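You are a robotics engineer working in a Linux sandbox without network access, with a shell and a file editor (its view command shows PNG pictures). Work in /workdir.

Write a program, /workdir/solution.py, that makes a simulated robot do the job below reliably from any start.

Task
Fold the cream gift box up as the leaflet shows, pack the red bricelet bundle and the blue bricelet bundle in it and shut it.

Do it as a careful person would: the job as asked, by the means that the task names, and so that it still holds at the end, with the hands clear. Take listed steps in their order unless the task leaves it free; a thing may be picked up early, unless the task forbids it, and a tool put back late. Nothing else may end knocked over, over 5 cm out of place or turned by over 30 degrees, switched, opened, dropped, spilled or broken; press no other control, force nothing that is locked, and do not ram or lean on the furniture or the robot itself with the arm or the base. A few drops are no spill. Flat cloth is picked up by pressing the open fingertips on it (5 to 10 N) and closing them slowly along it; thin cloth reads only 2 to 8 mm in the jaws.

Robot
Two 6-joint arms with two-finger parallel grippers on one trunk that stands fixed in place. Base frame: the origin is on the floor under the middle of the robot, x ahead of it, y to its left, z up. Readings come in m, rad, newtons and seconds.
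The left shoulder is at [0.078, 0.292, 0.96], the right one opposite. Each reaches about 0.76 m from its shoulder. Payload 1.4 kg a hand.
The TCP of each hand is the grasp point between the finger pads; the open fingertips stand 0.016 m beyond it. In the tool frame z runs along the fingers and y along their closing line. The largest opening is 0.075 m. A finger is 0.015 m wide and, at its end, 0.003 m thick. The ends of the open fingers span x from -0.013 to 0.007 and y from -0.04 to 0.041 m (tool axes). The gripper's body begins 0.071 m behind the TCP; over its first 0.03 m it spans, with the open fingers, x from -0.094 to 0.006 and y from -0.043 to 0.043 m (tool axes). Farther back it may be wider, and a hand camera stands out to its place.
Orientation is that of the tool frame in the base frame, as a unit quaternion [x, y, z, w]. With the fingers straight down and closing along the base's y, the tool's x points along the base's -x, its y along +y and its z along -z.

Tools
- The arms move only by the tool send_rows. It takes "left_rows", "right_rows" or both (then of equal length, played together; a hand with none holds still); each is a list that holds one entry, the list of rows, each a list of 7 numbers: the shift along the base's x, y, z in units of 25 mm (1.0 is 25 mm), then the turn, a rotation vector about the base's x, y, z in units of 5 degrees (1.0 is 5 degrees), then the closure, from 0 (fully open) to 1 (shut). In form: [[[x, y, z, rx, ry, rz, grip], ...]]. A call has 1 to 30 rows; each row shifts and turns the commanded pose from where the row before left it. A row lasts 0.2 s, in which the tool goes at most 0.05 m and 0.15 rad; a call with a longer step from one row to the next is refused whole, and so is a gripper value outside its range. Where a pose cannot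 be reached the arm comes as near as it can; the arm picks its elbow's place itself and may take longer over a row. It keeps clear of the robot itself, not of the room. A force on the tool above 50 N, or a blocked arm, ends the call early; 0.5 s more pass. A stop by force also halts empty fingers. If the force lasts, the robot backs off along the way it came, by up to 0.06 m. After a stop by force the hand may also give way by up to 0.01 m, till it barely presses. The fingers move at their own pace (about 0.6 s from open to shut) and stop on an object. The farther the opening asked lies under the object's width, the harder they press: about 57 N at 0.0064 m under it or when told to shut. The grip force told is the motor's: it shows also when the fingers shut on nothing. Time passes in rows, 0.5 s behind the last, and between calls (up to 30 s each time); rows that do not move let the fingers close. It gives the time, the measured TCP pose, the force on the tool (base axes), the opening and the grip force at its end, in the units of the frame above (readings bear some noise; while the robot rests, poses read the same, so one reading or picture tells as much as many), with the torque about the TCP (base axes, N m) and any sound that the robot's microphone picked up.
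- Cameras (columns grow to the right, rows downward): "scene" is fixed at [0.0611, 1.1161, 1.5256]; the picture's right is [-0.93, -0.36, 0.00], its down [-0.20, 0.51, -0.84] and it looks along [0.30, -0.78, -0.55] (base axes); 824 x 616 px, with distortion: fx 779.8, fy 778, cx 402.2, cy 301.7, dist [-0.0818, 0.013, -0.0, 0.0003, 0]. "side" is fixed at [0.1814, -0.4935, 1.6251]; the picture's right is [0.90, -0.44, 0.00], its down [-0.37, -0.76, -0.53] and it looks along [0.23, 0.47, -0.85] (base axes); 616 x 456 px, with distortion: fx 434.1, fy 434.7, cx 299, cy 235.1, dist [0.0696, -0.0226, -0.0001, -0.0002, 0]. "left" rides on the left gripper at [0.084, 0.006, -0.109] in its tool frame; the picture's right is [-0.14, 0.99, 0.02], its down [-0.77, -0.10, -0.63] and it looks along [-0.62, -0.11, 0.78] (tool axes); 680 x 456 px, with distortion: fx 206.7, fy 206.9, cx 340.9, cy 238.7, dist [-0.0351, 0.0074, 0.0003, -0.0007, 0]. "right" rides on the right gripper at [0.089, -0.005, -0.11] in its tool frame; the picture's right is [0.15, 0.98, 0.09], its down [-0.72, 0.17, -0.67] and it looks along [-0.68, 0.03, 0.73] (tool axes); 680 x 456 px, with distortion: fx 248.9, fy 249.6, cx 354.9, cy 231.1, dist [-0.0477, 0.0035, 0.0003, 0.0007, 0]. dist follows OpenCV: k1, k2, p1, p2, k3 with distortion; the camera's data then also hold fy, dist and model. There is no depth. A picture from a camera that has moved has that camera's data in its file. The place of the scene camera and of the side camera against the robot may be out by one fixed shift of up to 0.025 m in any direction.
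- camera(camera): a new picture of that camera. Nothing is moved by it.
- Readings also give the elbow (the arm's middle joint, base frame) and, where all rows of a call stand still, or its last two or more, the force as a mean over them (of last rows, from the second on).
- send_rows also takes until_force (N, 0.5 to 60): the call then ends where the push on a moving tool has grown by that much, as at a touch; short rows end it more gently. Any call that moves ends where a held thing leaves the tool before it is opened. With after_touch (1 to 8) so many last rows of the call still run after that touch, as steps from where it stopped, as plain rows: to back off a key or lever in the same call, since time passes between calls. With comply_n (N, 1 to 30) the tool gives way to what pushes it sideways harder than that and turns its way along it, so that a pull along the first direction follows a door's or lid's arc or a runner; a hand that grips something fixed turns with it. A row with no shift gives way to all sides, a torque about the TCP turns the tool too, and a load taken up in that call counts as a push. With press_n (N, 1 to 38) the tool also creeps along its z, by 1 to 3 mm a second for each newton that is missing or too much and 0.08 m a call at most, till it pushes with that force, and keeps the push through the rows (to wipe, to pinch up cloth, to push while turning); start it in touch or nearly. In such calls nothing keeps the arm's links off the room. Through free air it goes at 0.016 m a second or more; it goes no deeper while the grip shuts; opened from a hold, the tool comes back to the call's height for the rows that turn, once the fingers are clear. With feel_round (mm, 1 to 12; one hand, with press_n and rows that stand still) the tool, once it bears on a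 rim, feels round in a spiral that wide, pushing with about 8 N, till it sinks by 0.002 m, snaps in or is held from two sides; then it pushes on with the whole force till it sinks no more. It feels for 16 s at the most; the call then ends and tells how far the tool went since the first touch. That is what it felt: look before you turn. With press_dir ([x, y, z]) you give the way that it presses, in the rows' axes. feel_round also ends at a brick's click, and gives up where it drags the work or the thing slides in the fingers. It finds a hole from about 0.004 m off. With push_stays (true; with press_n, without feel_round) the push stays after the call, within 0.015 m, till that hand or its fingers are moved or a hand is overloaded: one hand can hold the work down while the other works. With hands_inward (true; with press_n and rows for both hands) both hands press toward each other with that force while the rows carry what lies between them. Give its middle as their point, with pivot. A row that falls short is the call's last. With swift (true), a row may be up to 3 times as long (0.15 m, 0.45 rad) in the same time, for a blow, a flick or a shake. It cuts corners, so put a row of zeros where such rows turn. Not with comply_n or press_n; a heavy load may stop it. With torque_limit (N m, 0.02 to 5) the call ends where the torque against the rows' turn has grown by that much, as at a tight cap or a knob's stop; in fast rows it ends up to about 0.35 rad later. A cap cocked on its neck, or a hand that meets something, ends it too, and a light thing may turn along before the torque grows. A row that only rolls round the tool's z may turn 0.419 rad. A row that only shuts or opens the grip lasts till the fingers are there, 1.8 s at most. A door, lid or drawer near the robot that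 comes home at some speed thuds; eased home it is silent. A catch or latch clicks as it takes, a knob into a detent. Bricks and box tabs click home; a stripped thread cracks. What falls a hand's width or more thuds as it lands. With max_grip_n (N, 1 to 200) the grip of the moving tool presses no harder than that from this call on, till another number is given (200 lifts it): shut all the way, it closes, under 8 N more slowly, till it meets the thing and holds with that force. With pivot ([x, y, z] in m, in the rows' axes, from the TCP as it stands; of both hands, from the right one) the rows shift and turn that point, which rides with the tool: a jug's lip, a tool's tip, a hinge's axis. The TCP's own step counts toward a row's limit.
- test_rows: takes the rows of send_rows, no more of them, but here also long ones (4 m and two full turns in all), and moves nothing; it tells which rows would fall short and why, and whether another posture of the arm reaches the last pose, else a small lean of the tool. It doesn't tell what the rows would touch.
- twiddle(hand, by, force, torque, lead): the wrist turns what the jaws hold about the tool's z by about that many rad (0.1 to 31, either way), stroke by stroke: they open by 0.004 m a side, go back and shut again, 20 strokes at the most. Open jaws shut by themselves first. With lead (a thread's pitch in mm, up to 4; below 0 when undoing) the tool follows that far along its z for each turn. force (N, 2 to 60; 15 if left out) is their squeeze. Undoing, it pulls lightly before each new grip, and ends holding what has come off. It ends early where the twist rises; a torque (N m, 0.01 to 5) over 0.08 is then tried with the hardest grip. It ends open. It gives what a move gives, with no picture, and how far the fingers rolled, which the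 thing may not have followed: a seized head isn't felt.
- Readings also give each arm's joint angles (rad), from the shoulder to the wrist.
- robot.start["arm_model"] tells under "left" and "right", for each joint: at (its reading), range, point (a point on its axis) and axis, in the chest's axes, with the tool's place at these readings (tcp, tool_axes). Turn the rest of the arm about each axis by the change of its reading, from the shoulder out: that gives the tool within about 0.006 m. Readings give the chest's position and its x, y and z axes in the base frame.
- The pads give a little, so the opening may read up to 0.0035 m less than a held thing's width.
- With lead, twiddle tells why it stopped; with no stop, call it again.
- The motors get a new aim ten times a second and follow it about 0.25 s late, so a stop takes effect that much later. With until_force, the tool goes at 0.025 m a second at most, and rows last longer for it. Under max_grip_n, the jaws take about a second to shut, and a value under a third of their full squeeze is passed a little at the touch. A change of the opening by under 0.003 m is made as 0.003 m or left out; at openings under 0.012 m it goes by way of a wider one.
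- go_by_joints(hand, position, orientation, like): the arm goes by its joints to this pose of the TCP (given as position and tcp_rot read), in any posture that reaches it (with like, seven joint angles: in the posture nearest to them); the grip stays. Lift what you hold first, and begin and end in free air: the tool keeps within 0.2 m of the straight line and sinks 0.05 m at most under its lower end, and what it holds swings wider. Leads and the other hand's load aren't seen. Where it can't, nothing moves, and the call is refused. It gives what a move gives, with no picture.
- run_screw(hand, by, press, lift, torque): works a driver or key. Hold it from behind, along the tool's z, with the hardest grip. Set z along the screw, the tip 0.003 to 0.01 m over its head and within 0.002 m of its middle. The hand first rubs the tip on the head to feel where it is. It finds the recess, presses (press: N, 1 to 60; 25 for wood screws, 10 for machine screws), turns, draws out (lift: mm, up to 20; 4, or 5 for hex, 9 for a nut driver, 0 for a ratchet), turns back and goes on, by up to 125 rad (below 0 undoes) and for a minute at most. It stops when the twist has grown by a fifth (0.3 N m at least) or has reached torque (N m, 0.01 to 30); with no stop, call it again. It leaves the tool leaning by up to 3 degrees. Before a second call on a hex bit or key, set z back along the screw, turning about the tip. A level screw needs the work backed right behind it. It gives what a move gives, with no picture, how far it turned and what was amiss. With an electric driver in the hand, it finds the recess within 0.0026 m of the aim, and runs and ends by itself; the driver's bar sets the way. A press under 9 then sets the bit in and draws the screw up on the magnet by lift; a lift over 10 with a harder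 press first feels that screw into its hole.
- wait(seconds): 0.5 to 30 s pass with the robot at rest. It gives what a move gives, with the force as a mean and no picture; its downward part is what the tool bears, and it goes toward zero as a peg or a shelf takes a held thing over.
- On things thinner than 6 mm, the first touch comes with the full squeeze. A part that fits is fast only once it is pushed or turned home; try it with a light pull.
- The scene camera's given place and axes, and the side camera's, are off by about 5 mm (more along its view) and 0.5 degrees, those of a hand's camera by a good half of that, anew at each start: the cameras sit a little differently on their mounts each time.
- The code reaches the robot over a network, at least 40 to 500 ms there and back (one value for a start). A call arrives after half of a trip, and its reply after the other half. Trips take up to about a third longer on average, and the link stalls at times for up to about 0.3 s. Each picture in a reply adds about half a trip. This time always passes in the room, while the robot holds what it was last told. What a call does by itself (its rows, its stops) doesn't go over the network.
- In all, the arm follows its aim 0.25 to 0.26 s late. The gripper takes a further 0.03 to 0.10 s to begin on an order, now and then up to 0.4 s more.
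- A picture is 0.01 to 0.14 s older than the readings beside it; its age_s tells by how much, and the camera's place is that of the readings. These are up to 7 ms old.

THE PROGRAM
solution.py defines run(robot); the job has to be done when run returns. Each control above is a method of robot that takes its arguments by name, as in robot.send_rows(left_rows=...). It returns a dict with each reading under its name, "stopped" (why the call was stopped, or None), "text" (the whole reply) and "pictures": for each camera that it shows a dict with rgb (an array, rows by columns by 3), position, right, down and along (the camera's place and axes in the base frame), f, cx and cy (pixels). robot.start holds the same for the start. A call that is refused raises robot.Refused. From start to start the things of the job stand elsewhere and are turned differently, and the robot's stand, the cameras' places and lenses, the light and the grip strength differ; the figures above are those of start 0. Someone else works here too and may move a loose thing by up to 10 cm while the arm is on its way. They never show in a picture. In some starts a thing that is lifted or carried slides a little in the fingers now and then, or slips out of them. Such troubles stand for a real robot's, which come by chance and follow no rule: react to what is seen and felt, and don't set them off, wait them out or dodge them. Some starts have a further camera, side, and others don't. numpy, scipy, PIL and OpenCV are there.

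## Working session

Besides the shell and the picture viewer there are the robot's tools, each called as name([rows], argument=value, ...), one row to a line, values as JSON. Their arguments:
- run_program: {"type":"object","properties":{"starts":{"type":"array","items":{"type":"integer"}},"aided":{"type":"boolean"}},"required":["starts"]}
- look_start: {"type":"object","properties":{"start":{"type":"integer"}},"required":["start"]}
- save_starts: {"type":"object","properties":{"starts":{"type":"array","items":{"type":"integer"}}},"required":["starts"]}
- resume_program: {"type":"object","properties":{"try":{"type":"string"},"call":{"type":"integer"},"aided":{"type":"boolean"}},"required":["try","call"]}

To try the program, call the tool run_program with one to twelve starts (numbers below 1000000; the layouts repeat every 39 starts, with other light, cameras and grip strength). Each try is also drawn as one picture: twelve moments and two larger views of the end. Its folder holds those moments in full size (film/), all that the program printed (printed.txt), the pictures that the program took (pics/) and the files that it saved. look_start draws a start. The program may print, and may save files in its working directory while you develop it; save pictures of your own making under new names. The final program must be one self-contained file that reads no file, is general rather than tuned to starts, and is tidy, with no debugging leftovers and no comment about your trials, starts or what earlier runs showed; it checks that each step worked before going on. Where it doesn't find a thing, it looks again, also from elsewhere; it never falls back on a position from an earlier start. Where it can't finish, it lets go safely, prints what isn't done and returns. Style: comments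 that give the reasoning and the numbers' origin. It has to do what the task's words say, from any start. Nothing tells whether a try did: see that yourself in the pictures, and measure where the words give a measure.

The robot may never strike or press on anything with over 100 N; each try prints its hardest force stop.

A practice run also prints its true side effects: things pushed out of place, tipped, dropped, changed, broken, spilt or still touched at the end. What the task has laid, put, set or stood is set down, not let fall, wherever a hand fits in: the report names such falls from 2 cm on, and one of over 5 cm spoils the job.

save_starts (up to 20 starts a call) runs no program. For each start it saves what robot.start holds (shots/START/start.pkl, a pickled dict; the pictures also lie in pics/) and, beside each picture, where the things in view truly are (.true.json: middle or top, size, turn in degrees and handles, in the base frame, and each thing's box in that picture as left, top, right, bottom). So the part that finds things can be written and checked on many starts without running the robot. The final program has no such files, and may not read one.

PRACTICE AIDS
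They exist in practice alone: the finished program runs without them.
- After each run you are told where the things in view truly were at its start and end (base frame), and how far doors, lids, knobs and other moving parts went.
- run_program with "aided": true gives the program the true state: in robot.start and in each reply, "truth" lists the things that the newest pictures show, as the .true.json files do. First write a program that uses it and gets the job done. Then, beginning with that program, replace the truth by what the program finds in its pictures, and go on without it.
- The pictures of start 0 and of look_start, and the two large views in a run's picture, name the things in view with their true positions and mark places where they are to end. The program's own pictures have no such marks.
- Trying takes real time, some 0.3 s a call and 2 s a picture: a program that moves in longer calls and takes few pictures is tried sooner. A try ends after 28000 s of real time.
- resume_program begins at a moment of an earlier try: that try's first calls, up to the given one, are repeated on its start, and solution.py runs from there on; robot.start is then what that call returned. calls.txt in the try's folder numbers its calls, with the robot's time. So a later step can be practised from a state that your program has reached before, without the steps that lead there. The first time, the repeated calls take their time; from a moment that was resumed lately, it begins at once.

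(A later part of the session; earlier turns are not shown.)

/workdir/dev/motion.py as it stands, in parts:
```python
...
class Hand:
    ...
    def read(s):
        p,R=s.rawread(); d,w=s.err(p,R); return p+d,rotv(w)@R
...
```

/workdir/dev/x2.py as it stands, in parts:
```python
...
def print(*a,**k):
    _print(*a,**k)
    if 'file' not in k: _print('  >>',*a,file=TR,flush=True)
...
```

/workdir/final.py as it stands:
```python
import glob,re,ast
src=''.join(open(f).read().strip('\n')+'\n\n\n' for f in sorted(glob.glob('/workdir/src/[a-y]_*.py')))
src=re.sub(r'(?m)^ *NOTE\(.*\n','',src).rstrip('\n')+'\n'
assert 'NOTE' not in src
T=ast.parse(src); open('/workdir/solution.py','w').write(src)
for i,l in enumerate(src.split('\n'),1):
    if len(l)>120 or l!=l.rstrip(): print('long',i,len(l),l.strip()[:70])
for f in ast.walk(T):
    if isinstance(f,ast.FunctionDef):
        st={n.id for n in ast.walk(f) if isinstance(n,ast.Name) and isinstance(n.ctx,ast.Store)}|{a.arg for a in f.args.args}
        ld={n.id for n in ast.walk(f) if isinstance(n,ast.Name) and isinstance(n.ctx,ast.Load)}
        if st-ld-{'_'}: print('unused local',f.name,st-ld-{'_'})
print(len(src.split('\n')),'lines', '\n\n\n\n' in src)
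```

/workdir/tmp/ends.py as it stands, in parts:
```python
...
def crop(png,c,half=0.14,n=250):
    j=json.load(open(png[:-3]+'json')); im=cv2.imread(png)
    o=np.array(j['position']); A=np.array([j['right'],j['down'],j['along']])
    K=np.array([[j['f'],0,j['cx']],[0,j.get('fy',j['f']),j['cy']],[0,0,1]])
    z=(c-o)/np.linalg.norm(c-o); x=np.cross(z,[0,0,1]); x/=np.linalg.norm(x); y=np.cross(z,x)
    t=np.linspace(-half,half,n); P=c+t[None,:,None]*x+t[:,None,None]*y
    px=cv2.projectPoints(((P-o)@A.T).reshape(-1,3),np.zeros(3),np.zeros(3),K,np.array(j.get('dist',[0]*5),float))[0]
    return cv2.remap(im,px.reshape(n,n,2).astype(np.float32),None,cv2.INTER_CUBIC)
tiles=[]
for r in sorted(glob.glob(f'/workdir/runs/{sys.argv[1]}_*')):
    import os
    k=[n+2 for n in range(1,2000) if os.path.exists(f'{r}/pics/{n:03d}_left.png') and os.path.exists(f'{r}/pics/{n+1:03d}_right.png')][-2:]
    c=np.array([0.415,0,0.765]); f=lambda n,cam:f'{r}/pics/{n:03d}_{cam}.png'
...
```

```bash
cd /workdir; cp sol_124.py solution.py; for r in runs/126*; do grep -E "==|>>| twist | swivel | back | eased | left " $r/trace.txt | cut -c1-130; done
```

```text
== 0 the near side wall off the table #69
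#159 twist 2 | nW=52 | d1,-2,0 | -79,-104,34 -39,26,-5
#161 swivel 2 | nW=28 | d0,-2,-1 | -81,-111,35 -39,26,-5
#163 back 2 | nW=87 nFE=-32 | d0,-3,-1 | -113,-117,9 -39,26,-5
#164 eased  | nW=56 nFE=21 | d0,-3,-1 | -80,-122,19 -36,21,1
#165 left  | nW=48 nFE=2 | d0,-3,-1 | -93,-139,55 -36,21,1
== 1 the near side wall up #173
== 2 the far side wall off the table #229
#251 twist 2 | fW=51 | d0,-3,-0 | 82,-103,31 32,22,-1
#253 swivel 2 | fW=30 | d2,-3,2 | 86,-110,36 33,22,-1
#255 back 2 | fW=85 fFE=-30 | d2,-3,2 | 112,-115,14 33,22,-1
#256 eased  | fW=56 fFE=21 | d2,-3,2 | 86,-120,22 35,20,1
#257 left  | fW=47 fFE=2 | d2,-3,2 | 96,-142,52 35,20,1
  >> STOP at 3
== 0 the near side wall off the table #69
#153 twist 2.2 | nW=51 | d0,-3,-0 | -78,-109,30 -44,25,-6
#155 swivel 2.2 | nW=29 | d-1,-3,1 | -84,-114,29 -45,26,-6
#157 back 2.2 | nW=87 nFE=-32 | d-1,-2,1 | -112,-119,9 -45,27,-6
#158 eased  | nW=56 nFE=21 | d-1,-2,2 | -83,-123,17 -40,23,-1
#159 left  | nW=48 nFE=3 | d-1,-2,2 | -92,-142,51 -40,23,-1
== 1 the near side wall up #170
== 2 the far side wall off the table #194
#240 twist 2.2 | fW=49 | d-1,-3,0 | 74,-110,24 23,21,-4
#242 swivel 2.2 | fW=29 | d0,-3,-1 | 81,-114,32 24,22,-4
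#244 back 2.2 | fW=85 fFE=-30 | d0,-3,-2 | 106,-120,10 24,22,-4
#245 eased  | fW=55 fFE=21 | d1,-3,-2 | 81,-123,18 29,21,-1
#246 left  | fW=47 fFE=3 | d1,-3,-2 | 92,-145,47 29,21,-1
  >> STOP at 3
```

```bash
cd /workdir; python3 final.py; python3 tmp/lint.py u | grep -v attr; python3 -c "import solution; print('ok')"; cp solution.py sol_127.py; cp -r src src_127; diff sol_124.py sol_127.py
```

```text
2339 lines False
unused ['SPY', 'run']
ok
1522,1525c1522,1525
<         # The wall springs back with a jolt, which would add to a hard push of the other hand.
<         self.together({worker: [To(*pose(82, -3, 55), twist=NONE, rows=7), To(jaws=0.03, rows=3),
<                                 To(*pose(82, -3, 55, 0.04))],
<                        holder: [To(push=-UP * 10)]})
---
>         # Let go upright, the wall would snap back by 30 degrees; so it is led back, within the ear's spring.
>         self.together({worker: [To(*pose(82, -3, 55), twist=NONE, rows=5), To(*pose(55, 20, 55), rows=7), To(rows=2)],
>                        holder: [To(rows=5), To(push=-UP * 12, rows=7)]})
>         worker.move(To(jaws=0.03, rows=3), To(*pose(55, 20, 55, 0.04)))
```

run_program(starts=[67,68,69,70,71,72,73,74,75,76,77,78])

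```text
start 67: the program ran to its end; ended at 1479 s after 678 calls; force stops 0; side effects: none; picture: runs/127_start67/film.png
truly, at the start (base frame, m): cream gift box middle [0.475, 0.1, 0.737], turned -175.0 degrees; bricelet bundle middle [0.401, -0.303, 0.748], turned -103.0 degrees; cream gift box inside top [0.475, 0.098, 0.739], turned -175.0 degrees; bricelet bundle middle [0.519, 0.359, 0.748], turned -20.0 degrees; cream gift box right back ear middle [0.374, -0.018, 0.737], turned to 0.0 degrees (shut 90.0, open 0.0); cream gift box right lid wing middle [0.393, -0.125, 0.737], turned to 0.0 degrees (shut 90.0, open 0.0); cream gift box right side middle [0.365, 0.09, 0.737], turned to 0.0 degrees (shut 90.0, open 0.0); cream gift box back wall middle [0.484, -0.01, 0.737], turned to -0.0 degrees (shut 90.0, open 0.0); cream gift box lid middle [0.493, -0.114, 0.737], turned to 0.0 degrees (shut 90.0, open 0.0); cream gift box lid flap middle [0.501, -0.213, 0.737], turned to 0.0 degrees (shut 90.0, open 0.0); cream gift box right front ear middle [0.356, 0.204, 0.737], turned to -0.0 degrees (shut 90.0, open 0.0); cream gift box left lid wing middle [0.594, -0.108, 0.737], turned to 0.0 degrees (shut 90.0, open 0.0); cream gift box inner wall middle [0.462, 0.262, 0.737], turned to 0.0 degrees (shut 90.0, open 0.0); cream gift box left back ear middle [0.594, 0.0, 0.737], turned to 0.0 degrees (shut 90.0, open 0.0); cream gift box front wall middle [0.466, 0.209, 0.737], turned to -0.0 degrees (shut 90.0, open 0.0); cream gift box wall top middle [0.464, 0.235, 0.737], turned to -0.0 degrees (shut 90.0, open 0.0)
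truly, at the end (base frame, m): cream gift box middle [0.424, 0.02, 0.737], turned 180.0 degrees; cream gift box wall top middle [0.424, 0.103, 0.784], turned to 79.6 degrees (shut 90.0, open 0.0); cream gift box front wall middle [0.424, 0.106, 0.761], turned to 89.5 degrees (shut 90.0, open 0.0); cream gift box inner wall middle [0.424, 0.099, 0.762], turned to 99.4 degrees (shut 90.0, open 0.0); cream gift box right back ear middle [0.362, -0.063, 0.76], turned to 89.4 degrees (shut 90.0, open 0.0); cream gift box back wall middle [0.423, -0.067, 0.761], turned to 87.5 degrees (shut 90.0, open 0.0)
truly, parts that move: cream gift box right back ear turns from 90 (shut) to 0 (open) degrees: 0 at the start, -77.7 to 165.1 on the way, 89.4 at the end; cream gift box right lid wing turns from 90 (shut) to 0 (open) degrees: 0 at the start, 0 to 172 on the way, 98.9 at the end; cream gift box right side turns from 90 (shut) to 0 (open) degrees: 0 at the start, 0 to 160.5 on the way, 90.2 at the end; cream gift box back wall turns from 90 (shut) to 0 (open) degrees: -0 at the start, -1.7 to 90.6 on the way, 87.5 at the end; cream gift box lid turns from 90 (shut) to 0 (open) degrees: 0 at the start, -1.9 to 94.8 on the way, 94.8 at the end; cream gift box lid flap turns from 90 (shut) to 0 (open) degrees: 0 at the start, -45.3 to 113.5 on the way, 84.9 at the end; cream gift box right front ear turns from 90 (shut) to 0 (open) degrees: -0 at the start, -77.7 to 164.6 on the way, 89.6 at the end; cream gift box left lid wing turns from 90 (shut) to 0 (open) degrees: 0 at the start, 0 to 172 on the way, 98.6 at the end
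The box is folded, packed and shut.

start 68: the program ran to its end; ended at 1945 s after 833 calls; force stops 0; side effects: none; picture: runs/127_start68/film.png
truly, at the start (base frame, m): cream gift box middle [0.512, -0.146, 0.743], turned 0.0 degrees; bricelet bundle middle [0.467, -0.45, 0.753], turned -73.0 degrees; cream gift box inside top [0.512, -0.145, 0.744], turned 0.0 degrees; bricelet bundle middle [0.42, 0.341, 0.753], turned -32.0 degrees; cream gift box lid flap middle [0.511, 0.191, 0.743], turned to 0.0 degrees (shut 90.0, open 0.0); cream gift box left front ear middle [0.403, -0.264, 0.743], turned to -0.0 degrees (shut 90.0, open 0.0); cream gift box left lid wing middle [0.412, 0.087, 0.743], turned to 0.0 degrees (shut 90.0, open 0.0); cream gift box inner wall middle [0.513, -0.324, 0.743], turned to -0.0 degrees (shut 90.0, open 0.0); cream gift box wall top middle [0.513, -0.294, 0.743], turned to -0.0 degrees (shut 90.0, open 0.0); cream gift box front wall middle [0.513, -0.264, 0.743], turned to -0.0 degrees (shut 90.0, open 0.0)
truly, at the end (base frame, m): cream gift box wall top middle [0.436, -0.087, 0.796], turned to 81.6 degrees (shut 90.0, open 0.0); cream gift box front wall middle [0.436, -0.09, 0.769], turned to 89.5 degrees (shut 90.0, open 0.0); cream gift box back wall middle [0.434, 0.093, 0.769], turned to 87.7 degrees (shut 90.0, open 0.0); cream gift box inner wall middle [0.436, -0.083, 0.771], turned to 97.6 degrees (shut 90.0, open 0.0)
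truly, parts that move: cream gift box lid flap turns from 90 (shut) to 0 (open) degrees: 0 at the start, -46.7 to 111.6 on the way, 86.3 at the end; cream gift box left front ear turns from 90 (shut) to 0 (open) degrees: -0 at the start, -76.5 to 164.9 on the way, 89.6 at the end; cream gift box left lid wing turns from 90 (shut) to 0 (open) degrees: 0 at the start, 0 to 172 on the way, 99 at the end; cream gift box inner wall turns from 90 (shut) to 0 (open) degrees: -0 at the start, -0 to 109.7 on the way, 97.6 at the end; cream gift box wall top turns from 90 (shut) to 0 (open) degrees: -0 at the start, -0 to 98.3 on the way, 81.6 at the end; cream gift box front wall turns from 90 (shut) to 0 (open) degrees: -0 at the start, -0 to 90.6 on the way, 89.5 at the end; cream gift box left side turns from 90 (shut) to 0 (open) degrees: -0 at the start, -0 to 160.4 on the way, 90.9 at the end; cream gift box right front ear turns from 90 (shut) to 0 (open) degrees: -0 at the start, -76.5 to 163.2 on the way, 89.6 at the end
The box is folded, packed and shut.

start 69: the program ran to its end; ended at 1735 s after 729 calls; force stops 0; side effects: none; picture: runs/127_start69/film.png
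truly, at the start (base frame, m): cream gift box middle [0.417, 0.071, 0.747], turned 71.0 degrees; bricelet bundle middle [0.251, 0.445, 0.758], turned 61.0 degrees; cream gift box inside top [0.415, 0.072, 0.749], turned 71.0 degrees; bricelet bundle middle [0.311, -0.198, 0.758], turned 21.0 degrees; cream gift box left back ear middle [0.274, 0.015, 0.747], turned to 0.0 degrees (shut 90.0, open 0.0); cream gift box left side middle [0.384, -0.024, 0.747], turned to 0.0 degrees (shut 90.0, open 0.0); cream gift box left lid wing middle [0.168, 0.062, 0.747], turned to 0.0 degrees (shut 90.0, open 0.0); cream gift box back wall middle [0.306, 0.11, 0.747], turned to -0.0 degrees (shut 90.0, open 0.0); cream gift box right lid wing middle [0.227, 0.233, 0.747], turned to 0.0 degrees (shut 90.0, open 0.0); cream gift box right back ear middle [0.34, 0.204, 0.747], turned to 0.0 degrees (shut 90.0, open 0.0); cream gift box lid middle [0.201, 0.146, 0.747], turned to -0.0 degrees (shut 90.0, open 0.0); cream gift box left front ear middle [0.496, -0.063, 0.747], turned to -0.0 degrees (shut 90.0, open 0.0); cream gift box front wall middle [0.528, 0.032, 0.747], turned to -0.0 degrees (shut 90.0, open 0.0); cream gift box right side middle [0.45, 0.166, 0.747], turned to 0.0 degrees (shut 90.0, open 0.0); cream gift box wall top middle [0.552, 0.024, 0.747], turned to 0.0 degrees (shut 90.0, open 0.0); cream gift box inner wall middle [0.577, 0.015, 0.747], turned to 0.0 degrees (shut 90.0, open 0.0)
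truly, at the end (base frame, m): cream gift box middle [0.408, 0.0, 0.747], turned 1.0 degrees; cream gift box inside top [0.408, 0.002, 0.749], turned 1.0 degrees; cream gift box wall top middle [0.409, -0.091, 0.793], turned to 83.3 degrees (shut 90.0, open 0.0); cream gift box front wall middle [0.409, -0.094, 0.77], turned to 89.4 degrees (shut 90.0, open 0.0); cream gift box back wall middle [0.407, 0.095, 0.77], turned to 87.4 degrees (shut 90.0, open 0.0); cream gift box inner wall middle [0.409, -0.087, 0.771], turned to 95.7 degrees (shut 90.0, open 0.0)
truly, parts that move: cream gift box left back ear turns from 90 (shut) to 0 (open) degrees: 0 at the start, -78 to 164.5 on the way, 89.4 at the end; cream gift box left side turns from 90 (shut) to 0 (open) degrees: 0 at the start, 0 to 160.5 on the way, 90.5 at the end; cream gift box left lid wing turns from 90 (shut) to 0 (open) degrees: 0 at the start, 0 to 172 on the way, 98.4 at the end; cream gift box back wall turns from 90 (shut) to 0 (open) degrees: -0 at the start, -6.1 to 90.6 on the way, 87.4 at the end; cream gift box right lid wing turns from 90 (shut) to 0 (open) degrees: 0 at the start, 0 to 172 on the way, 98.4 at the end; cream gift box right back ear turns from 90 (shut) to 0 (open) degrees: 0 at the start, -77.4 to 165.1 on the way, 89.4 at the end; cream gift box lid turns from 90 (shut) to 0 (open) degrees: -0 at the start, -2.4 to 94.7 on the way, 94.7 at the end; cream gift box left front ear turns from 90 (shut) to 0 (open) degrees: -0 at the start, -77.7 to 165.4 on the way, 89.6 at the end
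The box is folded, packed and shut.

start 70: the program ran to its end; ended at 1629 s after 753 calls; force stops 0; side effects: none; picture: runs/127_start70/film.png
truly, at the start (base frame, m): cream gift box middle [0.372, -0.019, 0.732], turned -6.0 degrees; bricelet bundle middle [0.385, -0.36, 0.743], turned -84.0 degrees; cream gift box inside top [0.372, -0.017, 0.734], turned -6.0 degrees; bricelet bundle middle [0.484, 0.356, 0.743], turned 10.0 degrees; cream gift box inner wall middle [0.354, -0.178, 0.732], turned to 0.0 degrees (shut 90.0, open 0.0); cream gift box wall top middle [0.356, -0.153, 0.732], turned to 0.0 degrees (shut 90.0, open 0.0); cream gift box front wall middle [0.359, -0.128, 0.732], turned to -0.0 degrees (shut 90.0, open 0.0); cream gift box left front ear middle [0.251, -0.12, 0.732], turned to -0.0 degrees (shut 90.0, open 0.0); cream gift box right front ear middle [0.466, -0.145, 0.732], turned to -0.0 degrees (shut 90.0, open 0.0); cream gift box left side middle [0.264, -0.007, 0.732], turned to 0.0 degrees (shut 90.0, open 0.0); cream gift box right side middle [0.479, -0.031, 0.732], turned to 0.0 degrees (shut 90.0, open 0.0); cream gift box lid flap middle [0.407, 0.292, 0.732], turned to 0.0 degrees (shut 90.0, open 0.0); cream gift box back wall middle [0.384, 0.089, 0.732], turned to -0.0 degrees (shut 90.0, open 0.0); cream gift box left back ear middle [0.276, 0.101, 0.732], turned to 0.0 degrees (shut 90.0, open 0.0); cream gift box right back ear middle [0.491, 0.077, 0.732], turned to 0.0 degrees (shut 90.0, open 0.0); cream gift box left lid wing middle [0.298, 0.207, 0.732], turned to 0.0 degrees (shut 90.0, open 0.0)
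truly, at the end (base frame, m): cream gift box middle [0.415, -0.02, 0.732], turned 5.0 degrees; cream gift box wall top middle [0.423, -0.103, 0.777], turned to 82.1 degrees (shut 90.0, open 0.0); cream gift box front wall middle [0.423, -0.106, 0.754], turned to 89.4 degrees (shut 90.0, open 0.0); cream gift box inner wall middle [0.422, -0.099, 0.755], turned to 96.9 degrees (shut 90.0, open 0.0); cream gift box lid flap middle [0.422, -0.095, 0.758], turned to 86.5 degrees (shut 90.0, open 0.0); cream gift box back wall middle [0.408, 0.068, 0.754], turned to 87.2 degrees (shut 90.0, open 0.0)
truly, parts that move: cream gift box inner wall turns from 90 (shut) to 0 (open) degrees: 0 at the start, 0 to 114.3 on the way, 96.9 at the end; cream gift box wall top turns from 90 (shut) to 0 (open) degrees: 0 at the start, -0.1 to 98.6 on the way, 82.1 at the end; cream gift box front wall turns from 90 (shut) to 0 (open) degrees: -0 at the start, -0 to 91 on the way, 89.4 at the end; cream gift box left front ear turns from 90 (shut) to 0 (open) degrees: -0 at the start, -78.3 to 164.9 on the way, 89.6 at the end; cream gift box right front ear turns from 90 (shut) to 0 (open) degrees: -0 at the start, -78 to 160.6 on the way, 89.6 at the end; cream gift box left side turns from 90 (shut) to 0 (open) degrees: 0 at the start, 0 to 160.6 on the way, 90.6 at the end; cream gift box right side turns from 90 (shut) to 0 (open) degrees: 0 at the start, 0 to 160.6 on the way, 90.2 at the end; cream gift box lid flap turns from 90 (shut) to 0 (open) degrees: 0 at the start, -46.5 to 103.2 on the way, 86.5 at the end
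The box is folded, packed and shut.

start 71: the program ran to its end; ended at 1464 s after 661 calls; force stops 0; side effects: none; picture: runs/127_start71/film.png
truly, at the start (base frame, m): cream gift box middle [0.467, -0.099, 0.742], turned 7.0 degrees; bricelet bundle middle [0.456, -0.484, 0.753], turned -68.0 degrees; cream gift box inside top [0.467, -0.097, 0.743], turned 7.0 degrees; bricelet bundle middle [0.52, 0.284, 0.753], turned 174.0 degrees; cream gift box left side middle [0.369, -0.111, 0.742], turned to 0.0 degrees (shut 90.0, open 0.0); cream gift box left front ear middle [0.384, -0.229, 0.742], turned to -0.0 degrees (shut 90.0, open 0.0); cream gift box left back ear middle [0.355, 0.004, 0.742], turned to 0.0 degrees (shut 90.0, open 0.0); cream gift box lid flap middle [0.425, 0.233, 0.742], turned to 0.0 degrees (shut 90.0, open 0.0); cream gift box front wall middle [0.482, -0.215, 0.742], turned to -0.0 degrees (shut 90.0, open 0.0); cream gift box wall top middle [0.485, -0.24, 0.742], turned to 0.0 degrees (shut 90.0, open 0.0); cream gift box inner wall middle [0.488, -0.265, 0.742], turned to 0.0 degrees (shut 90.0, open 0.0); cream gift box back wall middle [0.452, 0.017, 0.742], turned to -0.0 degrees (shut 90.0, open 0.0); cream gift box right side middle [0.564, -0.087, 0.742], turned to 0.0 degrees (shut 90.0, open 0.0); cream gift box right front ear middle [0.579, -0.204, 0.742], turned to -0.0 degrees (shut 90.0, open 0.0); cream gift box left lid wing middle [0.35, 0.119, 0.742], turned to 0.0 degrees (shut 90.0, open 0.0); cream gift box lid middle [0.438, 0.127, 0.742], turned to 0.0 degrees (shut 90.0, open 0.0)
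truly, at the end (base frame, m): cream gift box middle [0.417, -0.003, 0.742], turned 6.0 degrees; bricelet bundle middle [0.446, 0.002, 0.756], turned 96.0 degrees; cream gift box inside top [0.417, -0.002, 0.743], turned 6.0 degrees; cream gift box left front ear middle [0.379, -0.099, 0.764], turned to 89.6 degrees (shut 90.0, open 0.0); cream gift box wall top middle [0.427, -0.094, 0.787], turned to 80.4 degrees (shut 90.0, open 0.0); cream gift box front wall middle [0.427, -0.097, 0.764], turned to 89.4 degrees (shut 90.0, open 0.0); cream gift box left back ear middle [0.357, 0.082, 0.764], turned to 89.4 degrees (shut 90.0, open 0.0); cream gift box inner wall middle [0.427, -0.09, 0.766], turned to 98.6 degrees (shut 90.0, open 0.0); cream gift box back wall middle [0.407, 0.091, 0.764], turned to 87.4 degrees (shut 90.0, open 0.0); cream gift box right back ear middle [0.458, 0.093, 0.764], turned to 89.4 degrees (shut 90.0, open 0.0)
truly, parts that move: cream gift box left side turns from 90 (shut) to 0 (open) degrees: 0 at the start, 0 to 160.6 on the way, 90.3 at the end; cream gift box left front ear turns from 90 (shut) to 0 (open) degrees: -0 at the start, -77.8 to 165.3 on the way, 89.6 at the end; cream gift box left back ear turns from 90 (shut) to 0 (open) degrees: 0 at the start, -77.8 to 165 on the way, 89.4 at the end; cream gift box lid flap turns from 90 (shut) to 0 (open) degrees: 0 at the start, -47.4 to 115.2 on the way, 84.9 at the end; cream gift box front wall turns from 90 (shut) to 0 (open) degrees: -0 at the start, -0 to 90.8 on the way, 89.4 at the end; cream gift box wall top turns from 90 (shut) to 0 (open) degrees: 0 at the start, 0 to 98.3 on the way, 80.4 at the end; cream gift box inner wall turns from 90 (shut) to 0 (open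) degrees: 0 at the start, 0 to 110.5 on the way, 98.6 at the end; cream gift box back wall turns from 90 (shut) to 0 (open) degrees: -0 at the start, -1.2 to 90.7 on the way, 87.4 at the end
The box is folded, packed and shut.

start 72: the program ran to its end; ended at 1301 s after 612 calls; force stops 0; side effects: none; picture: runs/127_start72/film.png
truly, at the start (base frame, m): cream gift box middle [0.403, 0.006, 0.737], turned 11.0 degrees; bricelet bundle middle [0.466, 0.465, 0.748], turned -111.0 degrees; cream gift box inside top [0.403, 0.008, 0.738], turned 11.0 degrees; bricelet bundle middle [0.458, -0.26, 0.748], turned -162.0 degrees; cream gift box left lid wing middle [0.271, 0.195, 0.737], turned to 0.0 degrees (shut 90.0, open 0.0); cream gift box left front ear middle [0.323, -0.12, 0.737], turned to -0.0 degrees (shut 90.0, open 0.0); cream gift box left side middle [0.302, -0.014, 0.737], turned to 0.0 degrees (shut 90.0, open 0.0); cream gift box lid middle [0.363, 0.21, 0.737], turned to 0.0 degrees (shut 90.0, open 0.0); cream gift box left back ear middle [0.281, 0.09, 0.737], turned to 0.0 degrees (shut 90.0, open 0.0); cream gift box back wall middle [0.383, 0.111, 0.737], turned to -0.0 degrees (shut 90.0, open 0.0); cream gift box lid flap middle [0.344, 0.305, 0.737], turned to 0.0 degrees (shut 90.0, open 0.0); cream gift box front wall middle [0.424, -0.099, 0.737], turned to -0.0 degrees (shut 90.0, open 0.0); cream gift box wall top middle [0.429, -0.126, 0.737], turned to -0.0 degrees (shut 90.0, open 0.0); cream gift box right lid wing middle [0.454, 0.232, 0.737], turned to 0.0 degrees (shut 90.0, open 0.0); cream gift box inner wall middle [0.435, -0.152, 0.737], turned to -0.0 degrees (shut 90.0, open 0.0); cream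 gift box right back ear middle [0.485, 0.13, 0.737], turned to 0.0 degrees (shut 90.0, open 0.0)
truly, at the end (base frame, m): cream gift box middle [0.408, -0.018, 0.737], turned -1.0 degrees; cream gift box wall top middle [0.407, -0.097, 0.786], turned to 80.7 degrees (shut 90.0, open 0.0); cream gift box front wall middle [0.407, -0.101, 0.761], turned to 89.5 degrees (shut 90.0, open 0.0); cream gift box lid flap middle [0.407, -0.089, 0.77], turned to 88.3 degrees (shut 90.0, open 0.0); cream gift box back wall middle [0.41, 0.066, 0.761], turned to 87.3 degrees (shut 90.0, open 0.0); leaflet middle [0.728, 0.327, 0.868], turned -68.0 degrees
truly, parts that move: cream gift box left lid wing turns from 90 (shut) to 0 (open) degrees: 0 at the start, 0 to 172 on the way, 99.3 at the end; cream gift box left front ear turns from 90 (shut) to 0 (open) degrees: -0 at the start, -77.8 to 165 on the way, 89.6 at the end; cream gift box left side turns from 90 (shut) to 0 (open) degrees: 0 at the start, 0 to 160.6 on the way, 90.2 at the end; cream gift box lid turns from 90 (shut) to 0 (open) degrees: 0 at the start, -1.9 to 91 on the way, 91 at the end; cream gift box left back ear turns from 90 (shut) to 0 (open) degrees: 0 at the start, -77.7 to 164.6 on the way, 89.4 at the end; cream gift box back wall turns from 90 (shut) to 0 (open) degrees: -0 at the start, -3.1 to 90.6 on the way, 87.3 at the end; cream gift box lid flap turns from 90 (shut) to 0 (open) degrees: 0 at the start, -48.2 to 103.9 on the way, 88.3 at the end; cream gift box front wall turns from 90 (shut) to 0 (open) degrees: -0 at the start, -0.1 to 90.7 on the way, 89.5 at the end
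the near side wall off the table: stopped in row 9 (right hand): the held thing left the tool; the commanded pose is now the measured one
The box is folded, packed and shut.

start 73: the program ran to its end; ended at 1449 s after 667 calls; force stops 0; side effects: none; picture: runs/127_start73/film.png
truly, at the start (base frame, m): cream gift box middle [0.477, -0.126, 0.735], turned -25.0 degrees; bricelet bundle middle [0.599, -0.475, 0.746], turned -37.0 degrees; cream gift box inside top [0.478, -0.125, 0.736], turned -25.0 degrees; bricelet bundle middle [0.543, 0.279, 0.746], turned -138.0 degrees; cream gift box left front ear middle [0.344, -0.18, 0.735], turned to -0.0 degrees (shut 90.0, open 0.0); cream gift box inner wall middle [0.412, -0.266, 0.735], turned to 0.0 degrees (shut 90.0, open 0.0); cream gift box wall top middle [0.423, -0.243, 0.735], turned to 0.0 degrees (shut 90.0, open 0.0); cream gift box front wall middle [0.434, -0.22, 0.735], turned to -0.0 degrees (shut 90.0, open 0.0); cream gift box left side middle [0.388, -0.085, 0.735], turned to 0.0 degrees (shut 90.0, open 0.0); cream gift box right front ear middle [0.522, -0.263, 0.735], turned to -0.0 degrees (shut 90.0, open 0.0); cream gift box right side middle [0.567, -0.168, 0.735], turned to 0.0 degrees (shut 90.0, open 0.0); cream gift box left back ear middle [0.431, 0.008, 0.735], turned to 0.0 degrees (shut 90.0, open 0.0); cream gift box back wall middle [0.521, -0.032, 0.735], turned to -0.0 degrees (shut 90.0, open 0.0); cream gift box right back ear middle [0.61, -0.074, 0.735], turned to 0.0 degrees (shut 90.0, open 0.0); cream gift box left lid wing middle [0.483, 0.096, 0.735], turned to 0.0 degrees (shut 90.0, open 0.0); cream gift box lid middle [0.562,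 0.057, 0.735], turned to 0.0 degrees (shut 90.0, open 0.0)
truly, at the end (base frame, m): cream gift box middle [0.42, -0.242, 0.735], turned 1.0 degrees; cream gift box wall top middle [0.421, -0.32, 0.78], turned to 78.9 degrees (shut 90.0, open 0.0); cream gift box lid flap middle [0.421, -0.312, 0.763], turned to 87.1 degrees (shut 90.0, open 0.0); cream gift box front wall middle [0.421, -0.323, 0.757], turned to 89.5 degrees (shut 90.0, open 0.0); cream gift box inner wall middle [0.421, -0.316, 0.759], turned to 100.0 degrees (shut 90.0, open 0.0); cream gift box left lid wing middle [0.35, -0.24, 0.763], turned to 98.7 degrees (shut 90.0, open 0.0); cream gift box left side middle [0.343, -0.244, 0.757], turned to 90.3 degrees (shut 90.0, open 0.0); cream gift box lid middle [0.419, -0.235, 0.78], turned to 92.3 degrees (shut 90.0, open 0.0); cream gift box right lid wing middle [0.489, -0.237, 0.763], turned to 99.0 degrees (shut 90.0, open 0.0); cream gift box right side middle [0.495, -0.241, 0.757], turned to 91.2 degrees (shut 90.0, open 0.0); cream gift box back wall middle [0.418, -0.16, 0.757], turned to 87.2 degrees (shut 90.0, open 0.0)
truly, parts that move: cream gift box left front ear turns from 90 (shut) to 0 (open) degrees: -0 at the start, -77.6 to 165 on the way, 89.6 at the end; cream gift box inner wall turns from 90 (shut) to 0 (open) degrees: 0 at the start, 0 to 107.3 on the way, 100 at the end; cream gift box wall top turns from 90 (shut) to 0 (open) degrees: 0 at the start, -0.1 to 98.7 on the way, 78.9 at the end; cream gift box front wall turns from 90 (shut) to 0 (open) degrees: -0 at the start, -0 to 90.9 on the way, 89.5 at the end; cream gift box left side turns from 90 (shut) to 0 (open) degrees: 0 at the start, 0 to 160.4 on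 the way, 90.3 at the end; cream gift box right front ear turns from 90 (shut) to 0 (open) degrees: -0 at the start, -78.2 to 164.2 on the way, 89.6 at the end; cream gift box right side turns from 90 (shut) to 0 (open) degrees: 0 at the start, 0 to 160.6 on the way, 91.2 at the end; cream gift box left back ear turns from 90 (shut) to 0 (open) degrees: 0 at the start, -77.5 to 165 on the way, 89.4 at the end
The box is folded, packed and shut.

start 74: the program ran to its end; ended at 1842 s after 792 calls; force stops 0; side effects: none; picture: runs/127_start74/film.png
truly, at the start (base frame, m): cream gift box middle [0.351, 0.206, 0.738], turned 11.0 degrees; bricelet bundle middle [0.311, -0.108, 0.749], turned 2.0 degrees; cream gift box inside top [0.351, 0.208, 0.739], turned 11.0 degrees; bricelet bundle middle [0.271, 0.616, 0.749], turned -11.0 degrees; cream gift box left front ear middle [0.275, 0.072, 0.738], turned to -0.0 degrees (shut 90.0, open 0.0); cream gift box inner wall middle [0.385, 0.038, 0.738], turned to 0.0 degrees (shut 90.0, open 0.0); cream gift box wall top middle [0.38, 0.064, 0.738], turned to -0.0 degrees (shut 90.0, open 0.0); cream gift box front wall middle [0.374, 0.092, 0.738], turned to -0.0 degrees (shut 90.0, open 0.0); cream gift box lid middle [0.306, 0.429, 0.738], turned to 0.0 degrees (shut 90.0, open 0.0); cream gift box left side middle [0.252, 0.186, 0.738], turned to -0.0 degrees (shut 90.0, open 0.0); cream gift box left lid wing middle [0.216, 0.414, 0.738], turned to 0.0 degrees (shut 90.0, open 0.0); cream gift box back wall middle [0.328, 0.32, 0.738], turned to -0.0 degrees (shut 90.0, open 0.0); cream gift box right lid wing middle [0.394, 0.451, 0.738], turned to 0.0 degrees (shut 90.0, open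 0.0); cream gift box lid flap middle [0.285, 0.534, 0.738], turned to 0.0 degrees (shut 90.0, open 0.0); cream gift box left back ear middle [0.229, 0.3, 0.738], turned to 0.0 degrees (shut 90.0, open 0.0); cream gift box right front ear middle [0.473, 0.112, 0.738], turned to -0.0 degrees (shut 90.0, open 0.0)
truly, at the end (base frame, m): cream gift box middle [0.374, -0.051, 0.738], turned 5.0 degrees; bricelet bundle middle [0.406, -0.042, 0.752], turned 96.0 degrees; cream gift box inside top [0.374, -0.05, 0.739], turned 5.0 degrees; bricelet bundle middle [0.341, -0.047, 0.752], turned -86.0 degrees; cream gift box wall top middle [0.381, -0.14, 0.787], turned to 81.9 degrees (shut 90.0, open 0.0); cream gift box left front ear middle [0.333, -0.144, 0.762], turned to 89.6 degrees (shut 90.0, open 0.0); cream gift box front wall middle [0.382, -0.143, 0.762], turned to 89.5 degrees (shut 90.0, open 0.0); cream gift box inner wall middle [0.381, -0.136, 0.764], turned to 97.2 degrees (shut 90.0, open 0.0); cream gift box lid flap middle [0.381, -0.132, 0.765], turned to 86.5 degrees (shut 90.0, open 0.0); cream gift box right front ear middle [0.43, -0.136, 0.762], turned to 89.6 degrees (shut 90.0, open 0.0); cream gift box left side middle [0.297, -0.058, 0.762], turned to 90.0 degrees (shut 90.0, open 0.0); cream gift box left lid wing middle [0.304, -0.053, 0.767], turned to 98.0 degrees (shut 90.0, open 0.0); cream gift box lid middle [0.373, -0.044, 0.786], turned to 93.2 degrees (shut 90.0, open 0.0); cream gift box back wall middle [0.366, 0.041, 0.762], turned to 87.5 degrees (shut 90.0, open 0.0); cream gift box left back ear middle [0.317, 0.033, 0.762], turned to 89.4 degrees (shut 90.0, open 0.0); cream gift box right lid wing middle [0.443, -0.042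, 0.767], turned to 98.8 degrees (shut 90.0, open 0.0)
truly, parts that move: cream gift box left front ear turns from 90 (shut) to 0 (open) degrees: -0 at the start, -75.9 to 165.1 on the way, 89.6 at the end; cream gift box inner wall turns from 90 (shut) to 0 (open) degrees: 0 at the start, 0 to 109.6 on the way, 97.2 at the end; cream gift box wall top turns from 90 (shut) to 0 (open) degrees: -0 at the start, -0 to 98.3 on the way, 81.9 at the end; cream gift box front wall turns from 90 (shut) to 0 (open) degrees: -0 at the start, -0.1 to 90.7 on the way, 89.5 at the end; cream gift box lid turns from 90 (shut) to 0 (open) degrees: 0 at the start, -2.6 to 93.2 on the way, 93.2 at the end; cream gift box left side turns from 90 (shut) to 0 (open) degrees: -0 at the start, -0 to 160.2 on the way, 90 at the end; cream gift box left lid wing turns from 90 (shut) to 0 (open) degrees: 0 at the start, 0 to 172 on the way, 98 at the end; cream gift box back wall turns from 90 (shut) to 0 (open) degrees: -0 at the start, -0.5 to 90.6 on the way, 87.5 at the end
The box is folded, packed and shut.

start 75: the program ran to its end; ended at 1442 s after 660 calls; force stops 0; side effects: none; picture: runs/127_start75/film.png
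truly, at the start (base frame, m): cream gift box middle [0.51, -0.091, 0.738], turned -14.0 degrees; bricelet bundle middle [0.507, 0.412, 0.749], turned -135.0 degrees; cream gift box inside top [0.511, -0.09, 0.74], turned -14.0 degrees; bricelet bundle middle [0.395, -0.371, 0.749], turned -154.0 degrees; cream gift box left front ear middle [0.373, -0.177, 0.738], turned to -0.0 degrees (shut 90.0, open 0.0); cream gift box left side middle [0.402, -0.064, 0.738], turned to 0.0 degrees (shut 90.0, open 0.0); cream gift box front wall middle [0.482, -0.201, 0.738], turned to -0.0 degrees (shut 90.0, open 0.0); cream gift box wall top middle [0.476, -0.228, 0.738], turned to -0.0 degrees (shut 90.0, open 0.0); cream gift box inner wall middle [0.469, -0.255, 0.738], turned to -0.0 degrees (shut 90.0, open 0.0); cream gift box left back ear middle [0.43, 0.045, 0.738], turned to 0.0 degrees (shut 90.0, open 0.0); cream gift box right front ear middle [0.59, -0.232, 0.738], turned to -0.0 degrees (shut 90.0, open 0.0); cream gift box back wall middle [0.538, 0.018, 0.738], turned to -0.0 degrees (shut 90.0, open 0.0); cream gift box right side middle [0.619, -0.119, 0.738], turned to 0.0 degrees (shut 90.0, open 0.0); cream gift box right back ear middle [0.647, -0.01, 0.738], turned to 0.0 degrees (shut 90.0, open 0.0); cream gift box left lid wing middle [0.467, 0.151, 0.738], turned to 0.0 degrees (shut 90.0, open 0.0); cream gift box lid middle [0.565, 0.123, 0.738], turned to 0.0 degrees (shut 90.0, open 0.0)
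truly, at the end (base frame, m): cream gift box wall top middle [0.428, -0.118, 0.788], turned to 80.8 degrees (shut 90.0, open 0.0); cream gift box front wall middle [0.428, -0.122, 0.763], turned to 89.5 degrees (shut 90.0, open 0.0); cream gift box inner wall middle [0.428, -0.114, 0.764], turned to 98.2 degrees (shut 90.0, open 0.0); cream gift box lid flap middle [0.427, -0.11, 0.764], turned to 86.1 degrees (shut 90.0, open 0.0); cream gift box back wall middle [0.415, 0.057, 0.763], turned to 87.5 degrees (shut 90.0, open 0.0); cream gift box left side middle [0.335, -0.039, 0.763], turned to 90.4 degrees (shut 90.0, open 0.0); cream gift box left lid wing middle [0.342, -0.034, 0.767], turned to 99.1 degrees (shut 90.0, open 0.0)
truly, parts that move: cream gift box left front ear turns from 90 (shut) to 0 (open) degrees: -0 at the start, -76.5 to 164.8 on the way, 89.6 at the end; cream gift box left side turns from 90 (shut) to 0 (open) degrees: 0 at the start, 0 to 160.2 on the way, 90.4 at the end; cream gift box front wall turns from 90 (shut) to 0 (open) degrees: -0 at the start, -0 to 90.7 on the way, 89.5 at the end; cream gift box wall top turns from 90 (shut) to 0 (open) degrees: -0 at the start, -0.1 to 98.5 on the way, 80.8 at the end; cream gift box inner wall turns from 90 (shut) to 0 (open) degrees: -0 at the start, -0 to 115.2 on the way, 98.2 at the end; cream gift box left back ear turns from 90 (shut) to 0 (open) degrees: 0 at the start, -76.3 to 165 on the way, 89.5 at the end; cream gift box right front ear turns from 90 (shut) to 0 (open) degrees: -0 at the start, -78 to 165 on the way, 89.6 at the end; cream gift box back wall turns from 90 (shut) to 0 (open) degrees: -0 at the start, -3.2 to 90.6 on the way, 87.5 at the end
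The box is folded, packed and shut.

start 76: the program ran to its end; ended at 1491 s after 692 calls; force stops 0; side effects: none; picture: runs/127_start76/film.png
truly, at the start (base frame, m): cream gift box middle [0.501, -0.181, 0.735], turned -23.0 degrees; bricelet bundle middle [0.681, 0.257, 0.746], turned -63.0 degrees; cream gift box inside top [0.502, -0.18, 0.736], turned -23.0 degrees; bricelet bundle middle [0.357, -0.474, 0.746], turned 97.0 degrees; cream gift box left front ear middle [0.357, -0.243, 0.735], turned to -0.0 degrees (shut 90.0, open 0.0); cream gift box inner wall middle [0.437, -0.331, 0.735], turned to -0.0 degrees (shut 90.0, open 0.0); cream gift box wall top middle [0.447, -0.307, 0.735], turned to -0.0 degrees (shut 90.0, open 0.0); cream gift box front wall middle [0.458, -0.283, 0.735], turned to -0.0 degrees (shut 90.0, open 0.0); cream gift box left side middle [0.402, -0.139, 0.735], turned to 0.0 degrees (shut 90.0, open 0.0); cream gift box right front ear middle [0.555, -0.328, 0.735], turned to -0.0 degrees (shut 90.0, open 0.0); cream gift box left back ear middle [0.445, -0.039, 0.735], turned to 0.0 degrees (shut 90.0, open 0.0); cream gift box right side middle [0.6, -0.224, 0.735], turned to 0.0 degrees (shut 90.0, open 0.0); cream gift box back wall middle [0.544, -0.08, 0.735], turned to -0.0 degrees (shut 90.0, open 0.0)
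truly, at the end (base frame, m): cream gift box middle [0.425, -0.004, 0.735], turned -1.0 degrees; cream gift box wall top middle [0.424, -0.087, 0.782], turned to 81.1 degrees (shut 90.0, open 0.0); cream gift box front wall middle [0.424, -0.091, 0.758], turned to 89.4 degrees (shut 90.0, open 0.0); cream gift box back wall middle [0.426, 0.084, 0.758], turned to 87.3 degrees (shut 90.0, open 0.0); cream gift box inner wall middle [0.424, -0.084, 0.76], turned to 98.0 degrees (shut 90.0, open 0.0); cream gift box lid flap middle [0.424, -0.079, 0.762], turned to 86.6 degrees (shut 90.0, open 0.0)
truly, parts that move: cream gift box left front ear turns from 90 (shut) to 0 (open) degrees: -0 at the start, -78 to 164.9 on the way, 89.6 at the end; cream gift box inner wall turns from 90 (shut) to 0 (open) degrees: -0 at the start, -0 to 109.6 on the way, 98 at the end; cream gift box wall top turns from 90 (shut) to 0 (open) degrees: -0 at the start, -0.1 to 98.5 on the way, 81.1 at the end; cream gift box front wall turns from 90 (shut) to 0 (open) degrees: -0 at the start, -0.1 to 90.8 on the way, 89.4 at the end; cream gift box left side turns from 90 (shut) to 0 (open) degrees: 0 at the start, 0 to 160.6 on the way, 90.2 at the end; cream gift box right front ear turns from 90 (shut) to 0 (open) degrees: -0 at the start, -77.9 to 159.7 on the way, 89.6 at the end; cream gift box left back ear turns from 90 (shut) to 0 (open) degrees: 0 at the start, -77.7 to 164.8 on the way, 89.4 at the end; cream gift box right side turns from 90 (shut) to 0 (open) degrees: 0 at the start, 0 to 160.6 on the way, 90.2 at the end
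The box is folded, packed and shut.

start 77: the program ran to its end; ended at 1807 s after 788 calls; force stops 0; side effects: none; picture: runs/127_start77/film.png
truly, at the start (base frame, m): cream gift box middle [0.358, 0.011, 0.745], turned 14.0 degrees; bricelet bundle middle [0.353, -0.347, 0.756], turned 147.0 degrees; cream gift box inside top [0.357, 0.012, 0.747], turned 14.0 degrees; bricelet bundle middle [0.369, 0.41, 0.756], turned -49.0 degrees; cream gift box inner wall middle [0.4, -0.164, 0.745], turned to -0.0 degrees (shut 90.0, open 0.0); cream gift box wall top middle [0.393, -0.135, 0.745], turned to -0.0 degrees (shut 90.0, open 0.0); cream gift box front wall middle [0.386, -0.106, 0.745], turned to -0.0 degrees (shut 90.0, open 0.0); cream gift box left front ear middle [0.276, -0.133, 0.745], turned to -0.0 degrees (shut 90.0, open 0.0); cream gift box back wall middle [0.329, 0.127, 0.745], turned to -0.0 degrees (shut 90.0, open 0.0); cream gift box lid middle [0.302, 0.238, 0.745], turned to 0.0 degrees (shut 90.0, open 0.0); cream gift box left back ear middle [0.219, 0.099, 0.745], turned to 0.0 degrees (shut 90.0, open 0.0); cream gift box left lid wing middle [0.2, 0.216, 0.745], turned to 0.0 degrees (shut 90.0, open 0.0); cream gift box right front ear middle [0.497, -0.079, 0.745], turned to -0.0 degrees (shut 90.0, open 0.0); cream gift box right back ear middle [0.44, 0.153, 0.745], turned to 0.0 degrees (shut 90.0, open 0.0); cream gift box right lid wing middle [0.402, 0.266, 0.745], turned to 0.0 degrees (shut 90.0, open 0.0); cream gift box left side middle [0.247, -0.017, 0.745], turned to -0.0 degrees (shut 90.0, open 0.0)
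truly, at the end (base frame, m): cream gift box wall top middle [0.408, -0.093, 0.8], turned to 81.4 degrees (shut 90.0, open 0.0); cream gift box back wall middle [0.394, 0.089, 0.772], turned to 87.8 degrees (shut 90.0, open 0.0); cream gift box front wall middle [0.408, -0.097, 0.772], turned to 89.5 degrees (shut 90.0, open 0.0); cream gift box inner wall middle [0.407, -0.09, 0.773], turned to 97.8 degrees (shut 90.0, open 0.0); leaflet middle [0.648, 0.237, 0.876], turned -97.0 degrees
truly, parts that move: cream gift box inner wall turns from 90 (shut) to 0 (open) degrees: -0 at the start, -0 to 109.1 on the way, 97.8 at the end; cream gift box wall top turns from 90 (shut) to 0 (open) degrees: -0 at the start, -0.1 to 98.6 on the way, 81.4 at the end; cream gift box front wall turns from 90 (shut) to 0 (open) degrees: -0 at the start, -0 to 90.6 on the way, 89.5 at the end; cream gift box left front ear turns from 90 (shut) to 0 (open) degrees: -0 at the start, -75.6 to 165 on the way, 89.6 at the end; cream gift box back wall turns from 90 (shut) to 0 (open) degrees: -0 at the start, -3.8 to 90.5 on the way, 87.8 at the end; cream gift box lid turns from 90 (shut) to 0 (open) degrees: 0 at the start, -2.4 to 93.6 on the way, 93.6 at the end; cream gift box left back ear turns from 90 (shut) to 0 (open) degrees: 0 at the start, -75.6 to 165 on the way, 89.5 at the end; cream gift box left lid wing turns from 90 (shut) to 0 (open) degrees: 0 at the start, -0.1 to 172 on the way, 97.9 at the end
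The box is folded, packed and shut.

start 78: the program ran to its end; ended at 1625 s after 650 calls; force stops 0; side effects: none; picture: runs/127_start78/film.png
truly, at the start (base frame, m): cream gift box middle [0.446, 0.084, 0.743], turned 37.0 degrees; bricelet bundle middle [0.571, -0.327, 0.754], turned 158.0 degrees; cream gift box inside top [0.445, 0.085, 0.745], turned 37.0 degrees; bricelet bundle middle [0.429, 0.46, 0.754], turned -168.0 degrees; cream gift box left lid wing middle [0.241, 0.189, 0.743], turned to 0.0 degrees (shut 90.0, open 0.0); cream gift box lid middle [0.325, 0.247, 0.743], turned to -0.0 degrees (shut 90.0, open 0.0); cream gift box left back ear middle [0.295, 0.101, 0.743], turned to 0.0 degrees (shut 90.0, open 0.0); cream gift box back wall middle [0.384, 0.168, 0.743], turned to -0.0 degrees (shut 90.0, open 0.0); cream gift box lid flap middle [0.268, 0.323, 0.743], turned to 0.0 degrees (shut 90.0, open 0.0); cream gift box right lid wing middle [0.404, 0.31, 0.743], turned to 0.0 degrees (shut 90.0, open 0.0); cream gift box left side middle [0.356, 0.018, 0.743], turned to 0.0 degrees (shut 90.0, open 0.0); cream gift box right back ear middle [0.473, 0.234, 0.743], turned to 0.0 degrees (shut 90.0, open 0.0); cream gift box right side middle [0.535, 0.151, 0.743], turned to 0.0 degrees (shut 90.0, open 0.0); cream gift box left front ear middle [0.421, -0.069, 0.743], turned to -0.0 degrees (shut 90.0, open 0.0); cream gift box front wall middle [0.508, 0.0, 0.743], turned to -0.0 degrees (shut 90.0, open 0.0); cream gift box wall top middle [0.524, -0.022, 0.743], turned to -0.0 degrees (shut 90.0, open 0.0)
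truly, at the end (base frame, m): cream gift box middle [0.411, -0.012, 0.743], turned 6.0 degrees; cream gift box wall top middle [0.419, -0.089, 0.793], turned to 79.7 degrees (shut 90.0, open 0.0); cream gift box front wall middle [0.419, -0.092, 0.768], turned to 89.5 degrees (shut 90.0, open 0.0); cream gift box inner wall middle [0.419, -0.085, 0.769], turned to 99.3 degrees (shut 90.0, open 0.0); cream gift box lid flap middle [0.418, -0.08, 0.771], turned to 86.6 degrees (shut 90.0, open 0.0); cream gift box back wall middle [0.403, 0.068, 0.768], turned to 87.5 degrees (shut 90.0, open 0.0); cream gift box left side middle [0.325, -0.021, 0.768], turned to 90.2 degrees (shut 90.0, open 0.0); cream gift box left lid wing middle [0.332, -0.016, 0.773], turned to 99.0 degrees (shut 90.0, open 0.0)
truly, parts that move: cream gift box left lid wing turns from 90 (shut) to 0 (open) degrees: 0 at the start, 0 to 172 on the way, 99 at the end; cream gift box lid turns from 90 (shut) to 0 (open) degrees: -0 at the start, -1.7 to 93.1 on the way, 93.1 at the end; cream gift box left back ear turns from 90 (shut) to 0 (open) degrees: 0 at the start, -76.8 to 164.2 on the way, 89.4 at the end; cream gift box back wall turns from 90 (shut) to 0 (open) degrees: -0 at the start, -3.1 to 90.6 on the way, 87.5 at the end; cream gift box lid flap turns from 90 (shut) to 0 (open) degrees: 0 at the start, -45.7 to 107.9 on the way, 86.6 at the end; cream gift box right lid wing turns from 90 (shut) to 0 (open) degrees: 0 at the start, 0 to 172 on the way, 99 at the end; cream gift box left side turns from 90 (shut) to 0 (open) degrees: 0 at the start, 0 to 160.4 on the way, 90.2 at the end; cream gift box right back ear turns from 90 (shut) to 0 (open) degrees: 0 at the start,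 -77.6 to 165.4 on the way, 89.5 at the end
The box is folded, packed and shut.
```

```bash
cd /workdir; cmp solution.py sol_127.py && cmp solution.py runs/127_start67/solution.py && echo same; python3 - <<'E'
import sys,os
src=open('/workdir/tmp/ends.py').read(); exec(src[:src.index('tiles=[]')])
tiles=[]
for r in sorted(glob.glob('/workdir/runs/127_*')):
    s=int(r.split('start')[-1])
    k=[n for n in range(1,2000) if os.path.exists(f'{r}/pics/{n:03d}_left.png') and os.path.exists(f'{r}/pics/{n+1:03d}_right.png')][-2:]
    c=np.array({73:[.42,-.242,.76],74:[.374,-.05,.76]}.get(s,[0.415,-.01,0.765]))
    f=(lambda n:f'{r}/pics/{n:03d}_left.png') if s==67 else (lambda n:f'{r}/pics/{n+1:03d}_right.png')
    row=np.hstack([crop(f(n),c,0.15) for n in k]); cv2.putText(row,str(s),(4,20),0,.7,(0,255,255),2); tiles.append(row)
cv2.imwrite('/workdir/tmp/ends127.png',np.vstack([np.hstack(tiles[i:i+3]) for i in range(0,12,3)]))
E
```

```text
same
```

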